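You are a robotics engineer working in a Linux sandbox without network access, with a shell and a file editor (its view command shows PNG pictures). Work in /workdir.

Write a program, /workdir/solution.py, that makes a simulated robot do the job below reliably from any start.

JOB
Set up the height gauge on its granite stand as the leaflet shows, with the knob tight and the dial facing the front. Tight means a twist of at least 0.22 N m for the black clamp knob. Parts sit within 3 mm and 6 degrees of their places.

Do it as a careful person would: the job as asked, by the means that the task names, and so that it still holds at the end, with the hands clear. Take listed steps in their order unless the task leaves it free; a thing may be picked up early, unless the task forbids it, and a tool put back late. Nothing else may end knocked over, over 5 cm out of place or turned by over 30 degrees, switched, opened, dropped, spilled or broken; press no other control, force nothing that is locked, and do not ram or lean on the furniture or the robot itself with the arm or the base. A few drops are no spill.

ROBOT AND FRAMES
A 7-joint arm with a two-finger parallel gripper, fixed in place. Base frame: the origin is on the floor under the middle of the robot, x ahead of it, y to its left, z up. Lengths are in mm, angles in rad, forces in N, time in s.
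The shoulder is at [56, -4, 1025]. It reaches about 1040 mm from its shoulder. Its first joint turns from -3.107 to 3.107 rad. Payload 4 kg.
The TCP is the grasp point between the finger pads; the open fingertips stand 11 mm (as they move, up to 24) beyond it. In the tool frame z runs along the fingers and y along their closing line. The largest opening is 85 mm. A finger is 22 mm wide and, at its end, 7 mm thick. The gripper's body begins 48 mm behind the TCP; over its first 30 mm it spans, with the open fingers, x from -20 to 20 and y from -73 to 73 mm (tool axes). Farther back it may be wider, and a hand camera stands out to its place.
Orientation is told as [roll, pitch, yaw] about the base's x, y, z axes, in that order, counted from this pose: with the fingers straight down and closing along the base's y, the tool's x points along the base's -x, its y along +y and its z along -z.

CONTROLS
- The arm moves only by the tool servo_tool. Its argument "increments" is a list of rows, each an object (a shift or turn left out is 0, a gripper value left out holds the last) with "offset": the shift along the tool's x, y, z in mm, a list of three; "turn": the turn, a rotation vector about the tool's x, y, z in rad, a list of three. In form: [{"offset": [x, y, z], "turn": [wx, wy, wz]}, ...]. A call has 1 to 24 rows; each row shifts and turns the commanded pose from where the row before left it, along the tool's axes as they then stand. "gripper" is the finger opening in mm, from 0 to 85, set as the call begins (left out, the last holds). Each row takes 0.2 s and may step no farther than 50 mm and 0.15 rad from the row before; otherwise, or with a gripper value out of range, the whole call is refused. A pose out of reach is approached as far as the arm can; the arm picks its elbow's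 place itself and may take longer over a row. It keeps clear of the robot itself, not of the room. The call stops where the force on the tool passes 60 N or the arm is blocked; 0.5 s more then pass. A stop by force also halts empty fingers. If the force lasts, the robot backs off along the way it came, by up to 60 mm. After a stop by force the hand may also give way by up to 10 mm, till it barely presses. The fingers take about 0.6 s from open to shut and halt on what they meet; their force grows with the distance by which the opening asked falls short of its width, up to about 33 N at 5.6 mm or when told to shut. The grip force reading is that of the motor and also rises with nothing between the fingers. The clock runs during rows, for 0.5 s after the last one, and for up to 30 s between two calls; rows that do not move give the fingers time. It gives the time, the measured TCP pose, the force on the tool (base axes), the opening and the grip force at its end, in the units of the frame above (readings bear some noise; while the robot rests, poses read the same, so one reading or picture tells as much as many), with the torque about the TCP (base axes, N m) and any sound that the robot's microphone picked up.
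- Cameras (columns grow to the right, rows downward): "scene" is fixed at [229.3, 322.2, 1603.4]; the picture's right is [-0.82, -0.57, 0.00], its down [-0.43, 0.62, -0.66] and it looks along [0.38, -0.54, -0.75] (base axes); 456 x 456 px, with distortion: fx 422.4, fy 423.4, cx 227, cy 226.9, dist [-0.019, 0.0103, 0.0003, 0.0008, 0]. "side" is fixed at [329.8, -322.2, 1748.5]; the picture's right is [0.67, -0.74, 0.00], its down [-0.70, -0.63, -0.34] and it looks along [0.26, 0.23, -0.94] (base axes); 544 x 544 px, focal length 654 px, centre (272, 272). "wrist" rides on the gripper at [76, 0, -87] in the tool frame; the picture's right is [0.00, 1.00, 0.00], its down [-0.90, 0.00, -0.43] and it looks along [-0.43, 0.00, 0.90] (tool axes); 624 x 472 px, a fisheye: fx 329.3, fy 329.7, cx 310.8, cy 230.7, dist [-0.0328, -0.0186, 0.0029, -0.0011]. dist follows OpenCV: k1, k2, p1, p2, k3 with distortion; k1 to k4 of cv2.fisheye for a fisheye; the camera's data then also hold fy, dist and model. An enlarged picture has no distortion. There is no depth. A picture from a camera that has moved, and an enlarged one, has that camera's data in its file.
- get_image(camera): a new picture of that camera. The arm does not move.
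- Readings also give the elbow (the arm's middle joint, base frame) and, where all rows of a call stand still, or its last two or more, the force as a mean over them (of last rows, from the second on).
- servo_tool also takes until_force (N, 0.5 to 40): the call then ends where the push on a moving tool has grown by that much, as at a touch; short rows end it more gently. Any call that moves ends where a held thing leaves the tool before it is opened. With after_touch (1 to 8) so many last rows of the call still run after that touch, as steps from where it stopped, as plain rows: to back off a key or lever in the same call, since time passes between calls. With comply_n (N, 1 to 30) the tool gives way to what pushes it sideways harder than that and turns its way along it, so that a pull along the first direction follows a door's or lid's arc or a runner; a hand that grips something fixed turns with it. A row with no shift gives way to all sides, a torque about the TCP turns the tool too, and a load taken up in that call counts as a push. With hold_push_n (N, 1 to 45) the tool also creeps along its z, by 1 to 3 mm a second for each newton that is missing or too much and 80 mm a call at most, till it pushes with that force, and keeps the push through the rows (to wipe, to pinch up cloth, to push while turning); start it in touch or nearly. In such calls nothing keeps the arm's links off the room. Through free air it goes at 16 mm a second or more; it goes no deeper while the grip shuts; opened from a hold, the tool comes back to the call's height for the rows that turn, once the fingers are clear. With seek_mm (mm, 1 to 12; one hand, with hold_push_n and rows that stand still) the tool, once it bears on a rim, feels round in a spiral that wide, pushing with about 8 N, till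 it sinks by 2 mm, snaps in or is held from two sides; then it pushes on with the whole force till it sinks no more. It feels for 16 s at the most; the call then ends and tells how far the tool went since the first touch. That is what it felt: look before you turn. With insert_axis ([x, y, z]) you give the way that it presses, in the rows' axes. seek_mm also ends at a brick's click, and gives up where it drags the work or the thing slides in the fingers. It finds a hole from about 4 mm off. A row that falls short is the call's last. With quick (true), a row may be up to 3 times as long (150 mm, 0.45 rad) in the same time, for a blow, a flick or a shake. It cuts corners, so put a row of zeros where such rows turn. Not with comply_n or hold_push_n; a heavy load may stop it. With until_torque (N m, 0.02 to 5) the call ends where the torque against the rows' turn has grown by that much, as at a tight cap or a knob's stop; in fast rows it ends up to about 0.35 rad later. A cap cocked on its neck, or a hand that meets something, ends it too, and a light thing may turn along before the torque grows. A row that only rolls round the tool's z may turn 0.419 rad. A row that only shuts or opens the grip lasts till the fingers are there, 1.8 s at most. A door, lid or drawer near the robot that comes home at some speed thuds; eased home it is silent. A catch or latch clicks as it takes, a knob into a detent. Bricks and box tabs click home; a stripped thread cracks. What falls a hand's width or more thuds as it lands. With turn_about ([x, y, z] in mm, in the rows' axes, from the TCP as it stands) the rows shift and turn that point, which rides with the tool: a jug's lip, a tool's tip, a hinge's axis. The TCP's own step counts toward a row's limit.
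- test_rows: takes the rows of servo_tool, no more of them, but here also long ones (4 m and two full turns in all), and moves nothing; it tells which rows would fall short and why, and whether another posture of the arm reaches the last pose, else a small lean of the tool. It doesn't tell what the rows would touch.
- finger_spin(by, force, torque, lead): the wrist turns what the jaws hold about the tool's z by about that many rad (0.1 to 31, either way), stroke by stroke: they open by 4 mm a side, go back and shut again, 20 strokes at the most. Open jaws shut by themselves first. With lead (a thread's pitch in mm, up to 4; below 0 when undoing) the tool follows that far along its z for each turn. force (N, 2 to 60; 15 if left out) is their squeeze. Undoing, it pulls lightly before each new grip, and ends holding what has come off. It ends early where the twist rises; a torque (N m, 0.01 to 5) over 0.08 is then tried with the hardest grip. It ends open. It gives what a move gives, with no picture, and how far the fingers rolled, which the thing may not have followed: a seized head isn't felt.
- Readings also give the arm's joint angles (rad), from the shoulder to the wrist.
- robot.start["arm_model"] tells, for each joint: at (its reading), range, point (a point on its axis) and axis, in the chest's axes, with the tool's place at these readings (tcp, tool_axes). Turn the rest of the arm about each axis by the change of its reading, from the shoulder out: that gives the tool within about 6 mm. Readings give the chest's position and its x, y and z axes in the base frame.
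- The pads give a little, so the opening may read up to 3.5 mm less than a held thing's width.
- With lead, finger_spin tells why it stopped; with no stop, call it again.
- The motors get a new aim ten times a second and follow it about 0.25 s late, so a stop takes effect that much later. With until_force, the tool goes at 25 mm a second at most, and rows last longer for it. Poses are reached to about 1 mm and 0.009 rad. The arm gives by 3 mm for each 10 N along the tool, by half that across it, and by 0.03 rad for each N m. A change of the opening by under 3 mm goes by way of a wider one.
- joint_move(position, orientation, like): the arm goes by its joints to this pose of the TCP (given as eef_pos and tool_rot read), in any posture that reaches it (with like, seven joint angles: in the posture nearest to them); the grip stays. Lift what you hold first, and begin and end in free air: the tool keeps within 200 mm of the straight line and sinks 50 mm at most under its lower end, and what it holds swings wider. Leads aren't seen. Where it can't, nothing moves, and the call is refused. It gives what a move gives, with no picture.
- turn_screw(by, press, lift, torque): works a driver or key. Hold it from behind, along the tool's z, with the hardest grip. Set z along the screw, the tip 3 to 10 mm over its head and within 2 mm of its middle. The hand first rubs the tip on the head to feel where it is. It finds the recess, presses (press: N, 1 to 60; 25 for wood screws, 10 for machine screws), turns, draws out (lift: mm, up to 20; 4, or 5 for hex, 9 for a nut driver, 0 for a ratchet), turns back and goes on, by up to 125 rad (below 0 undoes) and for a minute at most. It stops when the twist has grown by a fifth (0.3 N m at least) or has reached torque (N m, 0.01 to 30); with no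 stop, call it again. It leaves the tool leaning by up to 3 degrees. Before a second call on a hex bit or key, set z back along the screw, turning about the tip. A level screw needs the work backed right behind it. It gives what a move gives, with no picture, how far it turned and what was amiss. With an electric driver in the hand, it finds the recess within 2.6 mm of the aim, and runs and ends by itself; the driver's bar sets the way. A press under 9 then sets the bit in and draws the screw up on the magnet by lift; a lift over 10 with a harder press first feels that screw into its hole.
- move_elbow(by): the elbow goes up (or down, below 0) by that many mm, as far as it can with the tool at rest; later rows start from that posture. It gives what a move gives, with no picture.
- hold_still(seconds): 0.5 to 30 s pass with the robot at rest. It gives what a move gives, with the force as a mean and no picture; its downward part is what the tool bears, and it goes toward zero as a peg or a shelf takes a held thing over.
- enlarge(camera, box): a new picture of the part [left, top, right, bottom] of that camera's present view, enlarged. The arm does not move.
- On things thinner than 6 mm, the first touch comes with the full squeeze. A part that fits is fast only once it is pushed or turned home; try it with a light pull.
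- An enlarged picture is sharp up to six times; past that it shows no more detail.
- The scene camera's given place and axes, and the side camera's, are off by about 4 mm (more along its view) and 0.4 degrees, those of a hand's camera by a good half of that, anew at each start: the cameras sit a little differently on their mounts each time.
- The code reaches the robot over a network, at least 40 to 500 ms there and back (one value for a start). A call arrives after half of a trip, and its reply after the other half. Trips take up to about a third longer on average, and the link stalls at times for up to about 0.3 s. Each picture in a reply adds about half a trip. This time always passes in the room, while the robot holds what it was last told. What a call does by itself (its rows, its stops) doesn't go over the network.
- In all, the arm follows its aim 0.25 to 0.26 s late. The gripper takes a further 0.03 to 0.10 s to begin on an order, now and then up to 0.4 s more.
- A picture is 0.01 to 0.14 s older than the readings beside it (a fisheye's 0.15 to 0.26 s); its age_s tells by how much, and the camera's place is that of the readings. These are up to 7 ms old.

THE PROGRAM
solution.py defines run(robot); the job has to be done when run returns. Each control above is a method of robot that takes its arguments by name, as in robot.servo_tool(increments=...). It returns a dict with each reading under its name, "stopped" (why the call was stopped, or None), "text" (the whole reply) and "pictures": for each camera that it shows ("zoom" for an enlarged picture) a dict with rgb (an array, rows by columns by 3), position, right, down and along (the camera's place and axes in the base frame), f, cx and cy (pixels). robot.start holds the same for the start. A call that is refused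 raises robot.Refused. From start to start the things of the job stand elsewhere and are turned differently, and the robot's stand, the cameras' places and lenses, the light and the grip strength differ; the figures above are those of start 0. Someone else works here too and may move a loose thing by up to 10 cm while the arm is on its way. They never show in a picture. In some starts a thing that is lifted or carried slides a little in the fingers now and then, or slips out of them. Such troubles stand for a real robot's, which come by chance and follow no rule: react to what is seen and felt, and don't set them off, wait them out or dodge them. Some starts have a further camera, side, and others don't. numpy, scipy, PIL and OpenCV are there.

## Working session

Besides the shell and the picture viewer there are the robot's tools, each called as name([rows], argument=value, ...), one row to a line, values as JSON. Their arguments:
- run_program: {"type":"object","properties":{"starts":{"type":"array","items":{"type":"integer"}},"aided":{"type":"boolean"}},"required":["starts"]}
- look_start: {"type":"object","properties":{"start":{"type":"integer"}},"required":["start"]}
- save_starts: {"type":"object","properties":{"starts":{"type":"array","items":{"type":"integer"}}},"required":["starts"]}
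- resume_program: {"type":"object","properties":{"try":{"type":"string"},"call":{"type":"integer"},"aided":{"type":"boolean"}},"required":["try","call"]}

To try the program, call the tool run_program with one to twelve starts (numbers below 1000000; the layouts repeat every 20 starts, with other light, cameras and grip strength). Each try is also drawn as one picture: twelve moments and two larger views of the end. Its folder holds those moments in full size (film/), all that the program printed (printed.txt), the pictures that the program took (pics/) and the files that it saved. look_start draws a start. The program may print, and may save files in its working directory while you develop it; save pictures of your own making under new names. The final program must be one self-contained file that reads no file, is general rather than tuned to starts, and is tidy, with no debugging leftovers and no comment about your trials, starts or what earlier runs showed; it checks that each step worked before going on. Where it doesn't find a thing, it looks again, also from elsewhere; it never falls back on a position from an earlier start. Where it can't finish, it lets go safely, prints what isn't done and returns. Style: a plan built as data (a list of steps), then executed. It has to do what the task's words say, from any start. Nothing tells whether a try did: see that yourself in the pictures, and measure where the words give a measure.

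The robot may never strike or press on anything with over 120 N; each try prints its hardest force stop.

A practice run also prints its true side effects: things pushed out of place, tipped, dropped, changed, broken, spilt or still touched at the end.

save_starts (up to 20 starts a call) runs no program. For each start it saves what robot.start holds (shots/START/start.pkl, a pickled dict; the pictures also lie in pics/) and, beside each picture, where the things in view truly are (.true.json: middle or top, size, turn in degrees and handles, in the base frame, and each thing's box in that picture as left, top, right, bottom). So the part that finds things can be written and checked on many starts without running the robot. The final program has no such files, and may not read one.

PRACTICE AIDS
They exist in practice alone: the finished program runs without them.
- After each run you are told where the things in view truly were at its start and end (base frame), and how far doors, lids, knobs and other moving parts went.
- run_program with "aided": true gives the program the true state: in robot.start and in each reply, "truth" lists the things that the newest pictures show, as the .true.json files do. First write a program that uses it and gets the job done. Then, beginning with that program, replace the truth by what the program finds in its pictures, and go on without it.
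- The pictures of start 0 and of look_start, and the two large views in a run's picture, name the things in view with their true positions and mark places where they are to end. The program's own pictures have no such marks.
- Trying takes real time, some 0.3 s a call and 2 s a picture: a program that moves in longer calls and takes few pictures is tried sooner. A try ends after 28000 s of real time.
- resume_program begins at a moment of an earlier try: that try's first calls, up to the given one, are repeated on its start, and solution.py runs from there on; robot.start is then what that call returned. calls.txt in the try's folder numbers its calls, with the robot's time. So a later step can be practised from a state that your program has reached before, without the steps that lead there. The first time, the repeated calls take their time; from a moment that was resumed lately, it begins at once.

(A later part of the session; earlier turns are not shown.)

```bash
cd /workdir && cat src/c_vision.py
```

```text
# ---------------------------------------------------------------- seeing

class Lens:
    """What is learnt about the hand camera: its mounting error and how it shows the mat."""

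    def __init__(self):
        self.mount = HERE
        self.mat = None


class View:
    """One picture of the hand camera, with the solids of the hand that stand in it."""

    def __init__(self, picture, lens, hand):
        self.picture, self.lens, self.hand = picture, lens, hand
        self.rgb = np.asarray(picture["rgb"], np.float32)
        vivid = 2.5 * self.rgb - 1.5 * self.rgb.mean(2, keepdims=True)  # grey on green makes a faint edge
        self.smooth = cv2.GaussianBlur(vivid, (0, 0), 1.0)
        u, _, vt = np.linalg.svd(np.c_[picture["right"], picture["down"], picture["along"]])
        self.given = frame(picture["position"], u @ vt)

    @property
    def pose(self):
        return self.given @ self.lens.mount

    @property
    def eye(self):
        return self.pose[:3, 3]

    def pixel_size(self, points):
        return np.linalg.norm(points - self.eye, axis=-1) / self.picture["f"]

    def project(self, points):
        return project(self.picture, place(inverse(self.pose), points))

    def sample(self, image, points):
        pixels = self.project(points).astype(np.float32)
        return cv2.remap(image, pixels[..., 0], pixels[..., 1], cv2.INTER_LINEAR,
                         borderMode=cv2.BORDER_REPLICATE)

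    def shows(self, points, others=()):
        """Which points are inside the picture and hidden neither by the hand nor by others."""
        pixels = self.project(points)
        inside = ((pixels > 3) & (pixels < np.array(self.rgb.shape[1::-1]) - 4)).all(1)
        return (inside & in_sight(points, self.eye, self.hand, 0)
                & in_sight(points, self.eye, others, 0.3))

    def field(self):
        return edge_field(self.smooth)

    def paints(self, grid, blur):
        """How well each point of a grid, seen with a blur in mm, fits each paint."""
        sigma = blur / self.pixel_size(grid.mean((0, 1)))
        colours = np.log(self.sample(cv2.GaussianBlur(self.rgb, (0, 0), sigma), grid) + 6)
        shown = self.shows(grid.reshape(-1, 3)).reshape(grid.shape[:2])
        return paints_of(colours - self.lens.mat, shown), shown


def edge_field(image):
    """The way the edges run at each pixel, as a vector of twice their angle."""
    gx, gy = (cv2.Sobel(image, -1, *order, scale=0.25) for order in ((1, 0), (0, 1)))
    xx, yy, xy = (gx * gx).sum(2), (gy * gy).sum(2), (gx * gy).sum(2)
    return np.dstack([yy - xx, -2 * xy]) / (xx + yy + 60)[..., None]


def project(camera, points):
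    """The pixels of points that are given in the camera's own frame."""
    flat = points[..., :2] / np.maximum(points[..., 2:], 1e-3)
    if camera.get("model") == "fisheye":
        off = np.linalg.norm(points[..., :2], axis=-1, keepdims=True)
        angle = np.arctan2(off, points[..., 2:])
        bent = angle * np.polyval([*camera["dist"][::-1], 1], np.minimum(angle, 1.2) ** 2)
        flat = points[..., :2] * bent / np.maximum(off, 1e-9)
    return flat * [camera["f"], camera.get("fy", camera["f"])] + [camera["cx"], camera["cy"]]


def paints_of(colours, shown):
    """Sorts log colours, taken relative to the green mat, into the paints of the things."""
    red, blue = colours[..., 0] - colours[..., 1], colours[..., 2] - colours[..., 1]
    mat = ramp(np.hypot(red, blue), 0.12, 0.07)
    on_mat = shown & (mat > 0.5)
    light = colours[..., 1] - (np.median(colours[..., 1][on_mat]) if on_mat.sum() > 200 else 0)
    warm = ramp(red, 0.0, 0.07) * ramp(blue, -0.1, -0.18)
    woody = ramp(red + 0.5 * blue, 0.11, 0.2)
    azure = ramp(blue - red, 0.3, 0.5) * ramp(blue, 0.2, 0.35)
    grey = ramp(np.hypot(red - 0.13, blue - 0.095), 0.13, 0.08)
    grey = np.maximum(grey, ramp(np.abs(light), 0.55, 0.8) * (1 - warm) * (1 - azure) * np.maximum(light > 0, 1 - mat))
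    found = {"mat": mat, "blue": azure, "brass": warm * (1 - woody), "wood": warm * woody,
             "shiny": grey, "dark": grey * ramp(light, -0.1, -0.35), "steel": grey * ramp(light, -0.25, 0.05),
             "stone": grey * ramp(light, 0.4, 0.2), "paper": grey * ramp(light, 0.2, 0.35),
             "hole": ramp(light, -0.4, -0.8)}
    return {name: value.astype(np.float32) for name, value in found.items()}


def plane_grid(centre, u, v, reach, pitch):
    ticks = np.arange(-int(reach / pitch), int(reach / pitch) + 1) * pitch
    return centre + ticks[None, :, None] * u + ticks[:, None, None] * v


class Window:
    """The surroundings of a spot in one view, on a grid that faces the camera, to slide stencils of a thing over."""

    def __init__(self, view, thing, spot, coarse):
        self.thing, self.eye, self.spot, self.rim = thing, view.eye, spot, 1 + 3 / coarse
        self.pitch, along = max(1.0, thing.radius / 32) * coarse, unit(spot - view.eye)
        across = unit(np.cross(view.pose[:3, 1], along))
        self.axes, size = np.array([across, np.cross(along, across), along]), 1.2 * thing.radius + 6
        wide, self.grid = (plane_grid(spot, *self.axes[:2], size + extra, self.pitch)
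                           for extra in (24 + thing.radius / 4, 0))
        paints, shown = view.paints(wide, self.pitch / 2)
        paints["rim"] = np.max([paints["mat"], paints["wood"], 0.6 - 0.6 * paints[thing.paint]], 0)
        self.paints = {name: np.where(shown, value, np.float32(0.45)) for name, value in paints.items()}
        smooth = cv2.GaussianBlur(view.smooth, (0, 0), 0.4 * self.pitch / view.pixel_size(spot))
        self.field = cv2.GaussianBlur(edge_field(view.sample(smooth, wide)) * shown[..., None], (0, 0), 0.8)

    def cells(self, points):
        """Where points show on the grid, counted from its middle."""
        rays = (points - self.eye) @ self.axes.T
        return rays[..., :2] / rays[..., 2:] * np.linalg.norm(self.spot - self.eye) / self.pitch

    def paint_stencils(self, pose):
        """Masks of where each paint of the thing would show, and of a rim around it."""
        rays, solids = unit(self.grid.reshape(-1, 3) - self.eye), self.thing.solids + self.thing.marks
        depths = np.array([solid.moved(pose).depth(self.eye, rays) for solid in solids])
        front = np.where(np.isfinite(depths.min(0)), depths.argmin(0), -1).reshape(self.grid.shape[:2])
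        masks = {paint: np.isin(front, [i for i, s in enumerate(solids) if s.paint == paint])
                 for paint in {solid.paint for solid in solids} - {None}}
        gap = cv2.distanceTransform((front < 0).astype(np.uint8), cv2.DIST_L2, 3)
        masks["rim"] = (gap > 1) & (gap < 1 + self.rim)
        return {paint: mask for paint, mask in masks.items() if mask.sum() > 3}

    def edge_stencil(self, pose):
        """The edge field that the thing would show."""
        points, tangents, _ = self.thing.edges(pose, self.eye)
        cells, size = self.cells(points), len(self.grid)
        u, v = unit(self.cells(points + 0.1 * tangents) - cells).T
        columns, rows = np.clip(np.round(cells).astype(int) + size // 2, 0, size - 1).T
        stencil = np.zeros((size, size, 2), np.float32)
        np.add.at(stencil, (rows, columns), np.c_[u * u - v * v, 2 * u * v] / len(points))
        return stencil

    def match(self, pose, centres):
        """How well the colours and the edges fit the thing, turned as in a pose, at each of some centres."""
        centre = self.thing.centre(pose)
        pose = frame(self.eye + self.axes[2] * np.linalg.norm(centre - self.eye) - centre) @ pose
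        masks = self.paint_stencils(pose)
        weights = np.array([mask.sum() ** 0.35 for mask in masks.values()])
        colours = sum(cv2.matchTemplate(self.paints[paint], np.float32(mask * weight / mask.sum()), cv2.TM_CCORR)
                      for (paint, mask), weight in zip(masks.items(), weights / weights.sum()))
        edges = cv2.matchTemplate(self.field, self.edge_stencil(pose), cv2.TM_CCORR)
        cells = np.float32(self.cells(centres) + len(edges) // 2)
        return cv2.remap(np.dstack([colours + 0 * edges, edges]), cells, None, cv2.INTER_LINEAR)


EDGE_WEIGHT = 1.0
Guess = namedtuple("Guess", "merit colour pose kind")


def match_looks(thing, views, spot, floor, coarse=1):
    """Poses of the thing, resting at the floor's height where the first view shows a spot; the likeliest first."""
    def on_ray(height):
        eye = views[0].eye
        return eye + (spot - eye) * (floor + height - eye[2]) / (spot[2] - eye[2])

    guesses = []
    for kind, (rest, headings) in enumerate(thing.rests):
        middle = on_ray(thing.centre(rest)[2])
        windows = [Window(view, thing, middle, coarse) for view in views]
        centres = plane_grid(middle, X, Y, 30 + thing.radius / 4, windows[0].pitch)
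        for heading in np.arange(0, headings, coarse) * 2 * PI / headings:
            pose = frame(middle) @ turn(UP * heading) @ frame(-thing.centre(rest)) @ rest
            scores = np.mean([window.match(pose, centres) for window in windows], 0).reshape(-1, 2)
            merits = scores @ (1, EDGE_WEIGHT)
            best = merits.argmax()
            guesses.append(Guess(merits[best], scores[best, 0], frame(centres.reshape(-1, 3)[best] - middle) @ pose, kind))
    return sorted(guesses, key=lambda guess: -guess.merit)


def edge_gaps(view, thing, pose, window, others):
    """For the thing's edge points in sight: their normals, how far off the picture has
    an edge along these, and whether it has one within the window."""
    points, tangents, bright = thing.edges(pose, view.eye)
    normals = np.cross(tangents, unit(points - view.eye))
    keep = view.shows(points, others) & (np.linalg.norm(normals, axis=1) > 0.2)
    points, normals, bright = points[keep], unit(normals[keep]), bright[keep]
    if not len(points):
        return points, normals, np.zeros(0), np.zeros(0, bool)
    step = np.maximum(view.pixel_size(points) * 0.7, window / 15)
    offsets = np.arange(-18, 19) * step[:, None]
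    profile = view.sample(view.smooth, points[:, None] + normals[:, None] * offsets[..., None])
    change = profile[:, 2:] - profile[:, :-2]
    slope = np.linalg.norm(change, axis=2) * (change.sum(2) * bright[:, None] >= 0)
    before, here, after = slope[:, :-2], slope[:, 1:-1], slope[:, 2:]
    offsets = offsets[:, 2:-2]
    is_peak = (here >= before) & (here > after) & (np.abs(offsets) < window + step[:, None])
    peaks = np.sqrt(here) * is_peak * np.exp(-(offsets / window) ** 2)
    pick = np.arange(len(points)), peaks.argmax(1)
    a, b, c = before[pick], here[pick], after[pick]
    gaps = offsets[pick] + step * np.clip(0.5 * (a - c) / np.minimum(a - 2 * b + c, -1e-6), -0.5, 0.5)
    return points, normals, gaps, (peaks[pick] > 0) & (b > 4)


def edge_quality(views, thing, pose, others=()):
    """The share and the number of the edge points in sight that lie on an edge of the pictures."""
    found = [edge_gaps(view, thing, pose, 1.2, others)[2:] for view in views]
    hits = np.concatenate([seen & (np.abs(gaps) < 0.45) for gaps, seen in found])
    return hits.sum() / max(len(hits), 30 * len(views)), hits.sum()


def leverage(points, normals, axes):
    """How far points move along their normals with shifts and turns about some axes."""
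    return np.c_[normals @ axes[:3, :3], np.cross(points - axes[:3, 3], normals) @ axes[:3, :3]]


def fit_edges(views, thing, pose, axes, play, others=(), windows=(3, 2, 1.5, 1, 0.7, 0.6), mount_play=None):
    """Moves the pose till the thing's edges lie on those of the pictures.

    play tells how freely it shifts along and turns about the given axes.  With
    mount_play the camera's mounting is corrected too.
    """
    lens = views[0].lens
    play = np.r_[play, mount_play] if mount_play else np.array(play)
    gone = np.zeros(len(play))
    for window in windows:
        rows, gaps = [], []
        for view in views:
            points, normals, gap, seen = edge_gaps(view, thing, pose, window, others)
            both = np.c_[leverage(points, normals, axes), -leverage(points, normals, view.pose)]
            rows.append(both[seen, :len(play)])
            gaps.append(gap[seen])
        rows, gaps = np.vstack(rows), np.concatenate(gaps)
        step = np.zeros(len(play))
        for scale in (0.6, 0.4, 0.3, 0.25, 0.25):
            weighted = rows.T * 6 / (1 + ((gaps - rows @ step) / (scale * window)) ** 2) ** 2
            step = np.linalg.solve(weighted @ rows + np.diag(play ** -2.0), weighted @ gaps - gone / play ** 2)
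        gone += step
        pose = axes @ twist(step[:6]) @ inverse(axes) @ pose
        if mount_play:
            lens.mount = lens.mount @ twist(step[6:])
    return pose


SCATTER = np.r_[np.zeros((1, 6)), np.random.default_rng(0).uniform(-1, 1, (2500, 6))]
ON_FLOOR = (20, 20, 0.3, 0.002, 0.002, 0.5)
LOOSE = (20, 20, 2, 0.1, 0.1, 0.5)
IN_HAND = (5, 0.5, 5, 0.015, 0.1, 0.015)
ROLLING = (5, 0.5, 5, 0.05, 0.1, 0.05)
UNMOVED = (0.5, 0.5, 0.5, 0.005, 0.005, 0.005)
FREE = (20, 20, 20, 0.5, 0.5, 0.5)

Fit = namedtuple("Fit", "merit share pose")
NO_FIT = Fit(0, 0, None)


def best_of(fits):
    return max(fits, key=lambda fit: fit.merit, default=NO_FIT)


def unless_beaten(kept, fits):
    """Keeps a fit unless another is clearly better."""
    best = best_of(fits)
    return best if best.merit > 1.05 * kept.merit else kept


def explore(views, thing, pose, axes, reach, blur, others=(), count=2):
    """Shifts and turns a pose within a reach; gives those whose edges run best along the pictures'."""
    twists = SCATTER * reach
    turns = Rotation.from_rotvec(twists[:, 3:]).as_matrix().transpose(0, 2, 1) @ axes[:3, :3].T
    origins, scores = place(axes, twists[:, None, :3]), np.zeros(len(twists))
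    for view in views:
        points, tangents, _ = thing.edges(pose, view.eye)
        keep = np.flatnonzero(view.shows(points, others))
        if len(keep) >= 10:
            keep = keep[::len(keep) // 100 + 1]
            field = cv2.GaussianBlur(view.field, (0, 0), blur / view.pixel_size(points.mean(0)))
            moved = place(inverse(axes), points[keep]) @ turns + origins
            run = unit(view.project(moved + tangents[keep] @ axes[:3, :3] @ turns * 0.1) - view.project(moved))
            cosine, sine = np.moveaxis(view.sample(field, moved), -1, 0)
            scores += (cosine * (run[..., 0] ** 2 - run[..., 1] ** 2) + sine * 2 * run.prod(-1)).mean(1)
    poses, size = [], np.r_[[1] * 3, [thing.radius / 2] * 3]
    for _ in range(count):
        best = twists[scores.argmax()]
        poses.append(axes @ twist(best) @ inverse(axes) @ pose)
        scores[np.linalg.norm((twists - best) * size, axis=1) < 3 * blur] = -np.inf
    return poses


def polish(views, thing, pose, axes, play, others=()):
    """Fits a pose that is nearly right, and rates it."""
    pose = fit_edges(views, thing, pose, axes, play, others, (2, 2, 1.5, 1.5, 1, 1, 0.7))
    share, hits = edge_quality(views, thing, pose, others)
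    return Fit(share * hits ** 0.3, share, pose)


def refit(views, thing, pose, others, play=LOOSE, leeway=6):
    """Finds a resting thing close to a known pose."""
    axes = frame(thing.centre(pose))
    poses = explore(views, thing, pose, axes, (leeway, leeway, 0, 0, 0, 0.13), 0.7, others)
    kept, *fits = (polish(views, thing, near, axes, play, others) for near in [pose] + poses)
    return unless_beaten(kept, fits)


def refit_freely(views, thing, pose, others):
    """Finds a thing that looks as at the pose in the first view, but may be nearer, farther or aslant."""
    along = unit(thing.centre(pose) - views[0].eye)
    axes = frame(thing.centre(pose)) @ turn(swing(-UP, along))
    fits = []
    for rough in explore(views, thing, pose, axes, (4, 4, 35, 0.6, 0.6, 0.15), 2, others, 3):
        axes = frame(thing.centre(rough))
        near, = explore(views, thing, rough, axes, (3, 3, 5, 0.15, 0.15, 0.1), 1, others, 1)
        fits.append(polish(views, thing, near, axes, FREE, others))
    return best_of(fits)


def likely_poses(views, thing, spot, floor):
    """The resting poses whose looks fit best, a few for each way to rest."""
    guesses, kept = match_looks(thing, views, spot, floor), []
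    for guess in guesses:
        alike = [other.pose for other in kept if other.kind == guess.kind]
        if (guess.colour > 0.45 and guess.merit > guesses[0].merit - 0.25 and len(alike) < 3
                and all(apart(guess.pose, other)[1] > 0.3 for other in alike)):
            kept.append(guess)
    return kept


def find_stem(views, pose, others):
    """Fits a dial gauge that lies flat, trying either side up and every heading of its stem."""
    poses = [pose]
    for side in (pose, pose @ turn(UP * PI, Y * -0.5)):
        poses += explore(views, DIAL, side, side @ FACING, (0.5, 0.5, 0.5, 0, 0, PI), 0.7, others, 3)
    return best_of(polish(views, DIAL, pose, frame(DIAL.centre(pose)), LOOSE, others) for pose in poses)


def plausibility(views, thing, pose, floor, others):
    """From 0 to 1; low for a pose that is sunk into the floor or mostly out of sight."""
    in_view = np.mean([view.shows(thing.edges(pose, view.eye)[0], others).mean() for view in views])
    return ramp(in_view, 0.25, 0.6) * ramp(floor - place(pose, thing.skin)[:, 2].min(), 12, 6)


def recognise(views, thing, spot, floors, others):
    """The best fit of the thing near a spot, resting on one of some floors or, given two views, anyhow."""
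    def rated(fit, guess):
        credit = plausibility(views, thing, fit.pose, min(floors), others)
        return Fit(fit.merit * credit * guess.colour * (1 + 0.05 * fit.pose[2, 2]), fit.share * credit, fit.pose)

    def best_guesses(views):
        guesses = [guess for floor in floors for guess in likely_poses(views, thing, spot, floor)]
        return sorted(guesses, key=lambda guess: -guess.merit)[:8]

    best = best_of(rated(refit(views, thing, guess.pose, others, leeway=4), guess) for guess in best_guesses(views))
    if len(views) > 1 and best.share < 0.75:
        best = best_of([best] + [rated(refit_freely(views, thing, guess.pose, others), guess)
                                 for guess in best_guesses(views[:1])])
    if thing is DIAL and best.merit and abs(best.pose[2, 1]) > 0.6:
        return find_stem(views, best.pose, others)
    return best


class Overview:
    """A whole picture, laid flat on the bench."""

    PITCH = 3.0

    def __init__(self, view, bench):
        self.view = view
        self.grid = plane_grid(np.array([600.0, 0, bench]), X, Y, 660, self.PITCH)[:, 90:-90]
        if view.lens.mat is None:
            view.lens.mat = self.mat_colour()
        self.paints, self.shown = view.paints(self.grid, 1.0)
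        self.boards = self.find_boards()
        self.mat = self.shown & (self.paints["mat"] > 0.5)

    def mat_colour(self):
        middle = self.grid[120:-120, 70:-90]
        shown = self.view.shows(middle.reshape(-1, 3))
        return np.median(np.log(self.view.sample(self.view.rgb, middle).reshape(-1, 3)[shown] + 6), 0)

    def find_boards(self):
        """The lower edges of the leaflets that stand at the back, each as its two ends."""
        paper = cv2.morphologyEx(np.uint8(self.paints["paper"] > 0.5), cv2.MORPH_CLOSE, np.ones((3, 3)))
        count, labels, stats, _ = cv2.connectedComponentsWithStats(paper)
        boards = []
        for label in range(1, count):
            rows = np.flatnonzero((labels == label).any(1))
            foot = self.grid[rows, (labels == label)[rows].argmax(1)]
            if len(rows) * self.PITCH < 150 or np.median(foot[:, 0]) < 550:
                continue
            ends = foot[np.array(list(itertools.combinations(range(0, len(foot), 6), 2)))]
            normals = np.cross(unit(ends[:, 1] - ends[:, 0]), UP)
            on_line = np.abs(((foot - ends[:, :1]) * normals[:, None]).sum(2)) < self.PITCH
            edge = foot[on_line[(on_line.sum(1) * (normals[:, 0] > 0.8)).argmax()]]
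            if len(edge) * self.PITCH > 120:
                slope = np.polyfit(edge[:, 1], edge[:, 0], 1)
                boards.append(np.array([[np.polyval(slope, y), y, edge[0, 2]] for y in edge[[0, -1], 1]]))
        return boards

    def spots(self, thing, known, count=5):
        """Places on the bench, off the known solids, where a patch of the thing's paint and size stands out."""
        size = min(np.ptp(thing.skin, axis=0)[:2].mean(), 100) / self.PITCH
        free = in_sight(self.grid.reshape(-1, 3), self.view.eye, known, -4).reshape(self.shown.shape)
        paint = self.paints[thing.paint] * self.shown * free
        score = cv2.GaussianBlur(paint, (0, 0), size / 4) - 0.7 * cv2.GaussianBlur(paint, (0, 0), size / 1.5)
        score *= cv2.GaussianBlur(self.paints["mat"] * self.shown, (0, 0), size / 2 + 6) > 0.2
        score *= unit(self.view.eye - self.grid)[..., 2] > 0.75
        for a, b in self.boards:
            along, behind = (self.grid - a) @ unit(b - a), (self.grid - a) @ np.cross(unit(b - a), UP)
            score[(behind > 25) & (along > -30) & (along < np.linalg.norm(b - a) + 30)] = 0
        spots = []
        while len(spots) < count and score.max() > 0.08:
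            spots.append(self.grid[np.unravel_index(score.argmax(), score.shape)])
            score[np.linalg.norm(self.grid - spots[-1], axis=2) < max(35, thing.radius * 0.7)] = 0
        return spots
```

```bash
cd /workdir && cat src/d_motion.py
```

```text
# ---------------------------------------------------------------- moving

FINGERS_DOWN = frame(axes=np.diag([-1.0, 1, -1]))

Hold = namedtuple("Hold", "cost width pose")  # pose: the hand in the frame of the part


class Trouble(Exception):
    """Something did not go as planned."""


def hand_pose(coordinates):
    """The pose of the tool from its place (3 numbers), its lean (2) and its yaw."""
    return frame(coordinates[:3]) @ turn(np.r_[coordinates[3:5], 0]) @ turn(UP * coordinates[5]) @ FINGERS_DOWN


@functools.cache
def hand_skin(opening):
    """Points on the hand, in the tool's frame."""
    return np.vstack([solid.skin(6) for solid in finger_solids(opening)] + [s.skin(14) for s in WRIST_SOLIDS])


class Reach:
    """How the arm stands, elbow up, at a pose of the tool."""

    FOLDED, OFF_AXIS = 270, 195  # the wrist's least distance from the shoulder, and from the upright through it
    BENT = 2.0  # the wrist's greatest bend

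    def __init__(self, start):
        points = np.array(start["arm_model"]["point"] + [start["arm_model"]["tcp"]])
        self.shoulder = np.r_[points[0, :2], points[1, 2]] + start["chest position"]
        self.upper, self.fore, self.wrist = np.linalg.norm(np.diff(points[1::2], axis=0), axis=1)
        self.longest = self.upper + self.fore

    def to_wrist(self, pose):
        return pose[:3, 3] - self.wrist * pose[:3, 2] - self.shoulder

    def azimuth(self, point):
        return np.arctan2(*(point - self.shoulder)[1::-1])

    def forearm(self, pose):
        """The direction from the elbow to the wrist."""
        out = self.to_wrist(pose)
        stretch, ahead = np.linalg.norm(out), unit(out)
        cosine = np.clip((self.fore ** 2 + stretch ** 2 - self.upper ** 2) / (2 * self.fore * stretch), -1, 1)
        return cosine * ahead + np.sqrt(1 - cosine ** 2) * unit(ahead * ahead[2] - UP)

    def posture(self, pose):
        """The stretch from shoulder to wrist, and the three angles of the wrist."""
        out, forearm = self.to_wrist(pose), self.forearm(pose)
        hinge = unit(np.cross(forearm, pose[:3, 2]))
        swivel, bend = np.arccos(np.clip([hinge @ unit(np.cross(UP, out)), forearm @ pose[:3, 2]], -1, 1))
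        return np.linalg.norm(out), swivel, bend, np.arctan2(hinge @ pose[:3, 0], -hinge @ pose[:3, 1])

    def strain(self, pose):
        """A cost: small where the arm is at ease, infinite where it can't go."""
        stretch, swivel, bend, roll = self.posture(pose)
        spare, is_cramped = self.longest - stretch, np.hypot(*self.to_wrist(pose)[:2]) < self.OFF_AXIS - 5
        if spare < 3 or stretch < self.FOLDED - 5 or is_cramped:
            return np.inf
        if swivel > 1.7 or not 0.12 < bend < self.BENT - 0.01 or abs(roll) > 2.85:
            return np.inf
        return (6 * ramp(spare, 25, 3) + 3 * ramp(bend, 0.3, 0.12) + 2 * ramp(swivel, 0.7, 1.7)
                + 0.15 * abs(roll) + 3 * ramp(abs(roll), 2.3, 2.85))

    def coordinates(self, pose):
        """The numbers for hand_pose, with the yaw counted so that the wrist never winds past its stop."""
        lean = swing(-UP, pose[:3, 2])
        level = turn(-lean) @ pose @ FINGERS_DOWN
        rough = self.azimuth(self.shoulder + self.to_wrist(pose)) + PI + self.posture(pose)[3]
        return np.r_[pose[:3, 3], lean[:2], rough + wrap(np.arctan2(level[1, 0], level[0, 0]) - rough)]

    def within(self, pose, spare):
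        """The pose, drawn toward the shoulder, pushed off it or unbent as far as the arm needs."""
        out = self.to_wrist(pose)
        level, stretches = np.hypot(*out[:2]), np.array([self.FOLDED, self.longest - spare])
        least, most = np.sqrt(np.maximum(stretches ** 2 - out[2] ** 2, self.OFF_AXIS ** 2))
        pose = frame(out * [1, 1, 0] * (np.clip(level, least, most) / level - 1)) @ pose
        bend = swing(pose[:3, 2], self.forearm(pose))
        excess = np.linalg.norm(bend) - self.BENT
        return turn(unit(bend) * excess, pose[:3, 3]) @ pose if excess > 0 else pose


class Bench:
    """What is known of the bench: its height, the things on it and the leaflets behind them."""

    def __init__(self, height):
        self.height, self.poses, self.last_seen, self.boards = height, {}, {}, []
        self.grid, self.mat = None, False

    def lose(self, thing):
        self.last_seen[thing] = thing.centre(self.poses.pop(thing))

    def remoteness(self, thing, pose):
        """From 0 to 1: how far a pose is from where the thing was seen last."""
        centre = thing.centre(pose)
        return ramp(np.linalg.norm((centre - self.last_seen.get(thing, centre))[:2]), 60, 400)

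    def add_mat(self, overview):
        self.grid, self.mat = overview.grid, self.mat | overview.mat

    def add_board(self, a, b):
        """A leaflet rises from its lower edge a to b, leaning away from the robot."""
        axes = np.c_[np.cross(unit(b - a), UP), unit(b - a), UP]
        sheet = box((0, 60), (-15, np.linalg.norm(b - a) + 15), (0, 305))
        self.boards.append(sheet.moved(frame(a, axes) @ turn(Y * 0.42)))

    def solids(self, *but):
        return [solid for thing, pose in self.poses.items() if thing not in but for solid in thing.at(pose)]

    def room(self, points, *but):
        """The least distance, up to 40 mm, from some points to the bench and all that is on it."""
        return min(points[:, 2].min() - self.height, self.gap(points, *but))

    def gap(self, points, *but):
        """The least distance, up to 40 mm, from some points to what is on the bench."""
        least, middle = 40, (points.min(0) + points.max(0))[None] / 2
        radius = np.linalg.norm(np.ptp(points, axis=0)) / 2
        for solid in self.solids(*but) + self.boards:
            if solid.distance(middle)[0] < radius + least:
                near = points[((points - solid.pose[:3, 3]) ** 2).sum(1) < (np.linalg.norm(solid.half) + 40) ** 2]
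                least = min(least, solid.distance(near).min(initial=40))
        return least

    def tops(self, *but):
        """Points spread over the level tops that a part could come to rest on."""
        points = []
        for solid in self.solids(*but):
            if solid.pose[2, 2] > 0.98 and solid.half[0] > (20 if solid.is_round else 15):
                xs, ys = (np.linspace(-half, half, 2 * int(half / 26) + 3)[1::2] for half in solid.half[:2])
                points += [place(solid.pose, np.array([x, y, solid.half[2]])) for x in xs for y in ys]
        return points

    def floors(self, eye, point, *but):
        """The heights of the bench and of the tops that a line of sight passes closely."""
        heights = [self.height]
        for top in self.tops(*but):
            is_passed = np.linalg.norm(np.cross(top + UP * 10 - eye, unit(point - eye))) < 45
            if is_passed and top[2] < eye[2] - 100 and min(abs(top[2] - other) for other in heights) > 8:
                heights.append(top[2])
        return heights

    def free_spots(self, reach, count, *but):
        """Places on the job's own patch of mat and off its edge, with room around them and within easy reach."""
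        middle = np.mean([pose[:3, 3] for pose in self.poses.values()], 0)
        _, patches = cv2.connectedComponents(cv2.medianBlur(np.uint8(self.mat), 3), connectivity=4)
        nearby = patches[(patches > 0) & (np.linalg.norm(self.grid - middle, axis=2) < 250)]
        own = np.uint8(patches == np.bincount(nearby).argmax())
        whole = cv2.morphologyEx(cv2.medianBlur(np.uint8(self.mat), 7), cv2.MORPH_CLOSE, np.ones((41, 41)))
        bare, inland = (cv2.distanceTransform(mask, cv2.DIST_L2, 5)[::4, ::4].ravel() * Overview.PITCH
                        for mask in (own, whole))
        points = self.grid[::4, ::4].reshape(-1, 3) * [1, 1, 0] + UP * self.height
        room = np.min([solid.distance(points) for solid in self.solids(*but) + self.boards], 0)
        score = (np.minimum(room, 130) + 3 * np.minimum(np.minimum(bare, room), 60) + 5 * np.minimum(inland, 90)
                 - 0.5 * np.abs(np.linalg.norm((points - reach.shoulder)[:, :2], axis=1) - 510)
                 - 0.4 * np.linalg.norm((points - middle)[:, :2], axis=1))
        spots = []
        for _ in range(count):
            spots.append(points[score.argmax()])
            score[np.linalg.norm(points - spots[-1], axis=1) < 110] = -np.inf
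        return spots

    def way_out(self, thing, pose):
        """How far a thing has to rise from a pose to be clear of everything."""
        lift = 8
        while lift < 170 and self.room(place(raised(pose, lift), thing.skin), thing) < 6:
            lift += 2
        return lift


class Hand:
    """The arm and its gripper.  aim is the pose that the motors are told, pose the one measured."""

    def __init__(self, robot, bench):
        self.robot, self.bench, self.reach = robot, bench, Reach(robot.start)
        self.load, self.load_pose, self.load_width = None, None, 0
        self.note(robot.start)
        self.aim = self.pose

    def note(self, reply):
        axes = Rotation.from_euler("xyz", reply["tool_rot"]).as_matrix()
        self.pose = frame(reply["eef_pos"], axes) @ FINGERS_DOWN
        self.opening, self.force = reply["gripper_width"], np.array(reply["contact_force"])
        self.reply, self.at_rest = reply, False
        if self.load and self.opening < 4:
            lost, self.load, self.aim = self.load, None, self.pose
            self.bench.last_seen[lost] = lost.centre(self.pose @ self.load_pose)
            raise Trouble(f"the {lost.name} slipped out of the fingers")

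    def take(self, part, hold):
        self.load, self.load_pose, self.load_width = part, inverse(hold.pose), hold.width

    def hold(self):
        """The present hold; a round part's frame is spun till the fingers close along its y."""
        pose = inverse(self.load_pose)
        spin = np.arctan2(pose[0, 1], pose[1, 1]) if self.load.is_round else 0
        return Hold(0, self.load_width, turn(UP * spin) @ pose)

    def bite(self):
        """How far up from the fingertips the pads bear on the load."""
        x, depth = np.mgrid[-11:12, :38].reshape(2, -1)
        pad = np.c_[x, np.full(len(x), self.load_width / 2), fingertip(self.opening) - depth]
        gaps = np.min([solid.distance(pad) for solid in self.load.at(self.load_pose)], 0)
        return depth[gaps < gaps.min() + 0.2].max()

    def rest(self):
        if not self.at_rest:
            self.note(self.robot.hold_still(seconds=0.5))
            self.at_rest = True

    def step_through(self, poses, **options):
        """One call that leads through some poses; tells whether it ran to its end."""
        steps = [inverse(a) @ b for a, b in zip([self.aim] + poses, poses)]
        rows = [{"offset": step[:3, 3].tolist(), "turn": rotation_vector(step).tolist()} for step in steps]
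        self.note(self.robot.servo_tool(increments=rows, **options))
        self.aim = self.pose if self.reply["stopped"] else poses[-1]
        return not self.reply["stopped"]

    def insist(self, poses):
        if not self.step_through(poses):
            raise Trouble(f"a move was stopped: {self.reply['stopped']}")

    def set_opening(self, opening):
        self.step_through([self.aim] * 3, gripper=float(min(opening, 85)))

    def line_to(self, start, goal, spare=3):
        """Poses at small steps from start to goal."""
        a, b = self.reach.coordinates(start), self.reach.coordinates(goal)
        count = int(max(np.linalg.norm((b - a)[:3]) / 16, np.linalg.norm((b - a)[3:]) / 0.06)) + 1
        return [self.reach.within(hand_pose(a + (b - a) * t), spare) for t in np.linspace(0, 1, count + 1)[1:]]

    def follow(self, path):
        """Goes along a line of poses, easing in and out."""
        pace = 1.2 if self.load else 0.7  # rows for each step
        for piece in np.array_split(np.arange(len(path)), int(pace * len(path) / 22) + 1):
            known = np.array([self.reach.coordinates(pose) for pose in [self.aim] + [path[i] for i in piece]])
            known[:, 5] = np.unwrap(known[:, 5])
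            times = np.linspace(0, 1, min(int(pace * len(piece)) + 4, 25))[1:]
            marks = (3 - 2 * times) * times ** 2 * len(piece)
            eased = np.array([np.interp(marks, np.arange(len(known)), column) for column in known.T]).T
            self.insist([hand_pose(row) for row in eased])

    def room(self, pose, *but):
        """How far the hand and its load would be from everything else."""
        points = hand_skin(round(self.opening))
        if self.load:
            points = np.vstack([points, place(self.load_pose, self.load.skin)])
        return self.bench.room(place(pose, points), *but)

    def route(self, goal):
        """Lines of poses that lead to the goal: straight, or up, across and down."""
        ends = self.aim, goal
        lowest = min(end[2, 3] for end in ends)
        tight = min(min(self.room(end) for end in ends) - 1.5, 8)
        spare = min(12, *(self.reach.longest - self.reach.posture(end)[0] for end in ends))
        best = np.inf, None, -np.inf
        heights = np.arange(lowest, max(lowest + 100, self.bench.height + 400), 35)
        for height, rise in itertools.product(heights, (raised, backed)):
            tops = [self.reach.within(rise(end, height - end[2, 3]), spare) if height > end[2, 3] + 5 else end
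                    for end in ends]
            if rise is backed and max(end[2, 2] for end in ends) < -0.97:
                continue
            corners = [ends[0], *tops, goal]
            legs = [self.line_to(a, b, spare) for a, b in zip(corners, corners[1:]) if a is not b]
            rooms = np.array([self.room(pose) for leg in legs for pose in leg])
            crowding = (ramp(rooms, 30, 0) ** 3).sum()
            cost = crowding + 0.015 * len(rooms) + 100 * max(0, tight - rooms.min())
            if cost < best[0]:
                best = cost, legs, rooms.min()
            if cost > best[0] + 0.3 and best[2] > tight or crowding == 0:
                break
        if best[2] < min(tight, 1):
            raise Trouble("there is no free way")
        return best[1]

    def lift_elbow(self):
        """Brings an elbow that has sagged sideways back to the top."""
        reach = self.reach
        top = reach.shoulder + reach.to_wrist(self.pose) - reach.fore * reach.forearm(self.pose)
        sag = top[2] - self.reply["elbow"][2]
        if sag > 30:
            self.note(self.robot.move_elbow(by=float(sag)))

    def travel(self, goal):
        self.lift_elbow()
        self.aim = self.pose
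        for leg in self.route(goal):
            self.follow(leg)
        if apart(self.pose, goal)[0] > 12:
            raise Trouble("the arm fell short")

    def settle(self, goal, point=UP * 0, tolerance=0.6):
        """Corrects the aim till a point that rides with the tool is where the goal has it."""
        for _ in range(6):
            error = place(goal, point) - place(self.pose, point)
            angle = rotation_vector(goal @ inverse(self.pose))
            askew = np.linalg.norm(angle) > 0.011
            if np.linalg.norm(error * [1, 1, 0.5]) < tolerance and not askew:
                return
            if np.linalg.norm(error) > 15 or np.linalg.norm(angle) > 0.14:
                raise Trouble("the hand is far off its aim")
            gain = 1 - 0.7 / max(np.linalg.norm(error), 1.4)
            self.insist([frame(error * gain) @ turn(angle * 0.7 * askew, place(self.aim, point)) @ self.aim])

    def slide(self, vector, force, step=4):
        """Shifts the hand in short steps; tells whether it got there before meeting the force."""
        count = int(np.clip(np.ceil(np.linalg.norm(vector) / step), 1, 24))
        aim, start, way = self.aim, self.pose[:3, 3], unit(vector)
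        if self.step_through([frame(vector * (i + 1) / count) @ aim for i in range(count)], until_force=force):
            return True
        self.aim = frame(way * (way @ (self.pose[:3, 3] - start))) @ aim
        return False

    def feel(self, width, push):
        """Presses down and feels round for a hole."""
        down = -UP @ self.pose[:3, :3]
        self.step_through([self.aim] * 2, hold_push_n=push, seek_mm=width, insert_axis=down.tolist())
        self.aim = self.pose

    def screw(self, axis, angle, torque, lead):
        """Screws down what is between the fingers, about the upright through a point, and lets go;
        tells whether the twist rose to the torque."""
        self.load = None
        if self.pose[2, 2] > -0.997:
            return self.screw_aslant(axis, angle, torque, lead)
        self.note(self.robot.finger_spin(by=angle, force=25, torque=torque, lead=lead))
        self.aim = self.pose
        return "twist" in (self.reply["stopped"] or "")

    def screw_aslant(self, axis, angle, torque, lead):
        """The same for a hand that leans, and so has to swing to and fro as a whole."""
        def swing_back(yaw):
            goal = turn(UP * yaw, axis) @ middle
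            self.set_opening(width + 12)
            self.circle(axis, rotation_vector(goal @ inverse(self.pose))[2], 0.1)
            self.settle(goal, tolerance=0.9)

        middle, width, stalls = self.pose, self.opening, 0
        yaws = [yaw for yaw in np.arange(-11, 12) * 0.05 if self.reach.strain(turn(UP * yaw, axis) @ middle) < np.inf]
        if len(yaws) < 8:
            raise Trouble("the arm has no room to swing")
        while stalls == 1 or angle > 0 and not stalls:
            swing_back(max(yaws))
            self.set_opening(0)
            is_free = self.circle(axis, -np.ptp(yaws), 0.05, until_torque=torque)
            if self.opening < 20 or not (is_free or "torque" in self.reply["stopped"]):
                raise Trouble("the fingers lost their hold in turning")
            turned = max(yaws) - rotation_vector(self.pose @ inverse(middle))[2]
            middle, angle, stalls = raised(middle, -lead * turned / (2 * PI)), angle - turned, 0 if is_free else stalls + 1
        swing_back(0)
        return stalls > 0

    def circle(self, axis, angle, pace, **options):
        """Swings the hand about the upright through a point; tells whether it got all the way."""
        count = int(abs(angle) / pace) + 1
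        row = {"turn": (UP * angle / count @ self.pose[:3, :3]).tolist()}
        point = place(inverse(self.pose), np.r_[axis[:2], self.pose[2, 3]])
        self.note(self.robot.servo_tool(increments=[row] * count, turn_about=point.tolist(), **options))
        self.aim = self.pose
        return not self.reply["stopped"]

    def rise(self, height):
        """Goes up to a height, to end with the fingers pointing down."""
        if self.pose[2, 3] < height:
            x, y, *_, yaw = self.reach.coordinates(self.pose)
            self.travel(self.reach.within(hand_pose(np.array([x, y, height, 0, 0, yaw])), 20))

    def is_twisted(self):
        """Whether the arm has left the posture that Reach describes."""
        joints = self.reply["joint angles"]
        return joints[5] < 0 or abs(joints[4]) > 2 or abs(joints[6]) > 2.95 or abs(joints[2]) > 1.2

    def straighten(self, goal):
        """Rises clear and takes the posture with the elbow up at the goal."""
        with contextlib.suppress(Trouble):
            self.rise(goal[2, 3])
        if self.pose[2, 3] < self.bench.height + 270:
            raise Trouble("the hand does not get clear")
        angles = Rotation.from_matrix((goal @ FINGERS_DOWN)[:3, :3]).as_euler("xyz")
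        self.note(self.robot.joint_move(position=goal[:3, 3].tolist(), orientation=angles.tolist(),
                                        like=[0, 0.2, 0, 1.4, 0, 1.5, 0]))
        self.aim = self.pose


class Camera:
    """Takes the pictures of the hand camera."""

    def __init__(self, robot, hand):
        self.robot, self.hand, self.lens = robot, hand, Lens()
        self.sample = robot.start["pictures"]["wrist"]
        self.seat = inverse(hand.pose) @ View(self.sample, self.lens, []).given

    def view(self, picture, past_load=True):
        hand = self.hand
        solids = finger_solids(hand.opening) + (hand.load.at(hand.load_pose) if hand.load and past_load else [])
        return View(picture, self.lens, [solid.moved(hand.pose) for solid in solids])

    def hand_at(self, view):
        """The hand's pose as the picture tells it, which is finer than its reading."""
        return view.given @ inverse(self.seat)

    def whole(self):
        self.hand.rest()
        return self.view(self.robot.get_image(camera="wrist")["pictures"]["wrist"])

    def close_up(self, points, margin, past_load=True):
        """An enlarged picture of those of some points that are ahead, and a margin in mm around them."""
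        self.hand.rest()
        points = place(inverse(self.hand.pose @ self.seat), points)
        ahead = unit(points)[:, 2]
        points = points[ahead > min(0.82, ahead.max() - 0.2)]
        size = np.array(self.sample["rgb"].shape[1::-1])
        pixels = np.clip(project(self.sample, points), 0, size)
        border = margin * self.sample["f"] / np.linalg.norm(points.mean(0))
        side = int(np.clip(np.ptp(pixels, axis=0).max() + 2 * border, 100, 400))
        corner = np.clip((pixels.min(0) + pixels.max(0) - side) / 2, 0, size - side).astype(int)
        reply = self.robot.enlarge(camera="wrist", box=[*corner.tolist(), *(corner + side).tolist()])
        return self.view(reply["pictures"]["zoom"], past_load)

    def lookout(self, point, height):
        """A pose of the hand at a height, with the camera looking down on the bench around a point."""
        reach = self.hand.reach
        azimuth = reach.azimuth(point)
        side = np.array([np.sin(azimuth), -np.cos(azimuth)])
        pose = hand_pose(np.r_[point[:2], height, side * 0.44, azimuth + PI])
        return reach.within(frame((pose - pose @ self.seat)[:3, 3] * [1, 1, 0]) @ pose, 30)

    def viewpoint(self, thing, pose, distance, roll=0.0, lean=0.1, not_from=()):
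        """A pose of the hand that shows the thing well, near to a wished roll and outward lean,
        and not from some directions."""
        reach, centre = self.hand.reach, thing.centre(pose)
        azimuth = reach.azimuth(centre)
        side = np.array([np.sin(azimuth), -np.cos(azimuth)])
        target = place(self.seat, np.array([0, -0.1, 1]) * distance)
        points, others = place(pose, thing.skin[::7]), self.hand.bench.solids(thing)
        options = []
        for yaw, tip, extra in itertools.product(np.linspace(-2, 2, 11), np.linspace(-0.15, 0.6, 6), (1, 1.3)):
            option = hand_pose(np.r_[centre, side * tip, azimuth + PI + yaw]) @ frame(-target * extra)
            eye = (option @ self.seat)[:3, 3]
            cost = reach.strain(option) + abs(yaw - roll) + 3 * abs(tip - lean) + 3 * extra
            cost += sum(15 * ramp(np.linalg.norm(unit(eye - centre) - way), 0.5, 0.1) for way in not_from)
            options.append((cost + 10 * (1 - in_sight(points, eye, others).mean()), option))
        for cost, option in sorted(options, key=lambda entry: entry[0]):
            if cost < np.inf and self.hand.room(option) > 25:
                return option
        raise Trouble(f"the {thing.name} can't be looked at")
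```

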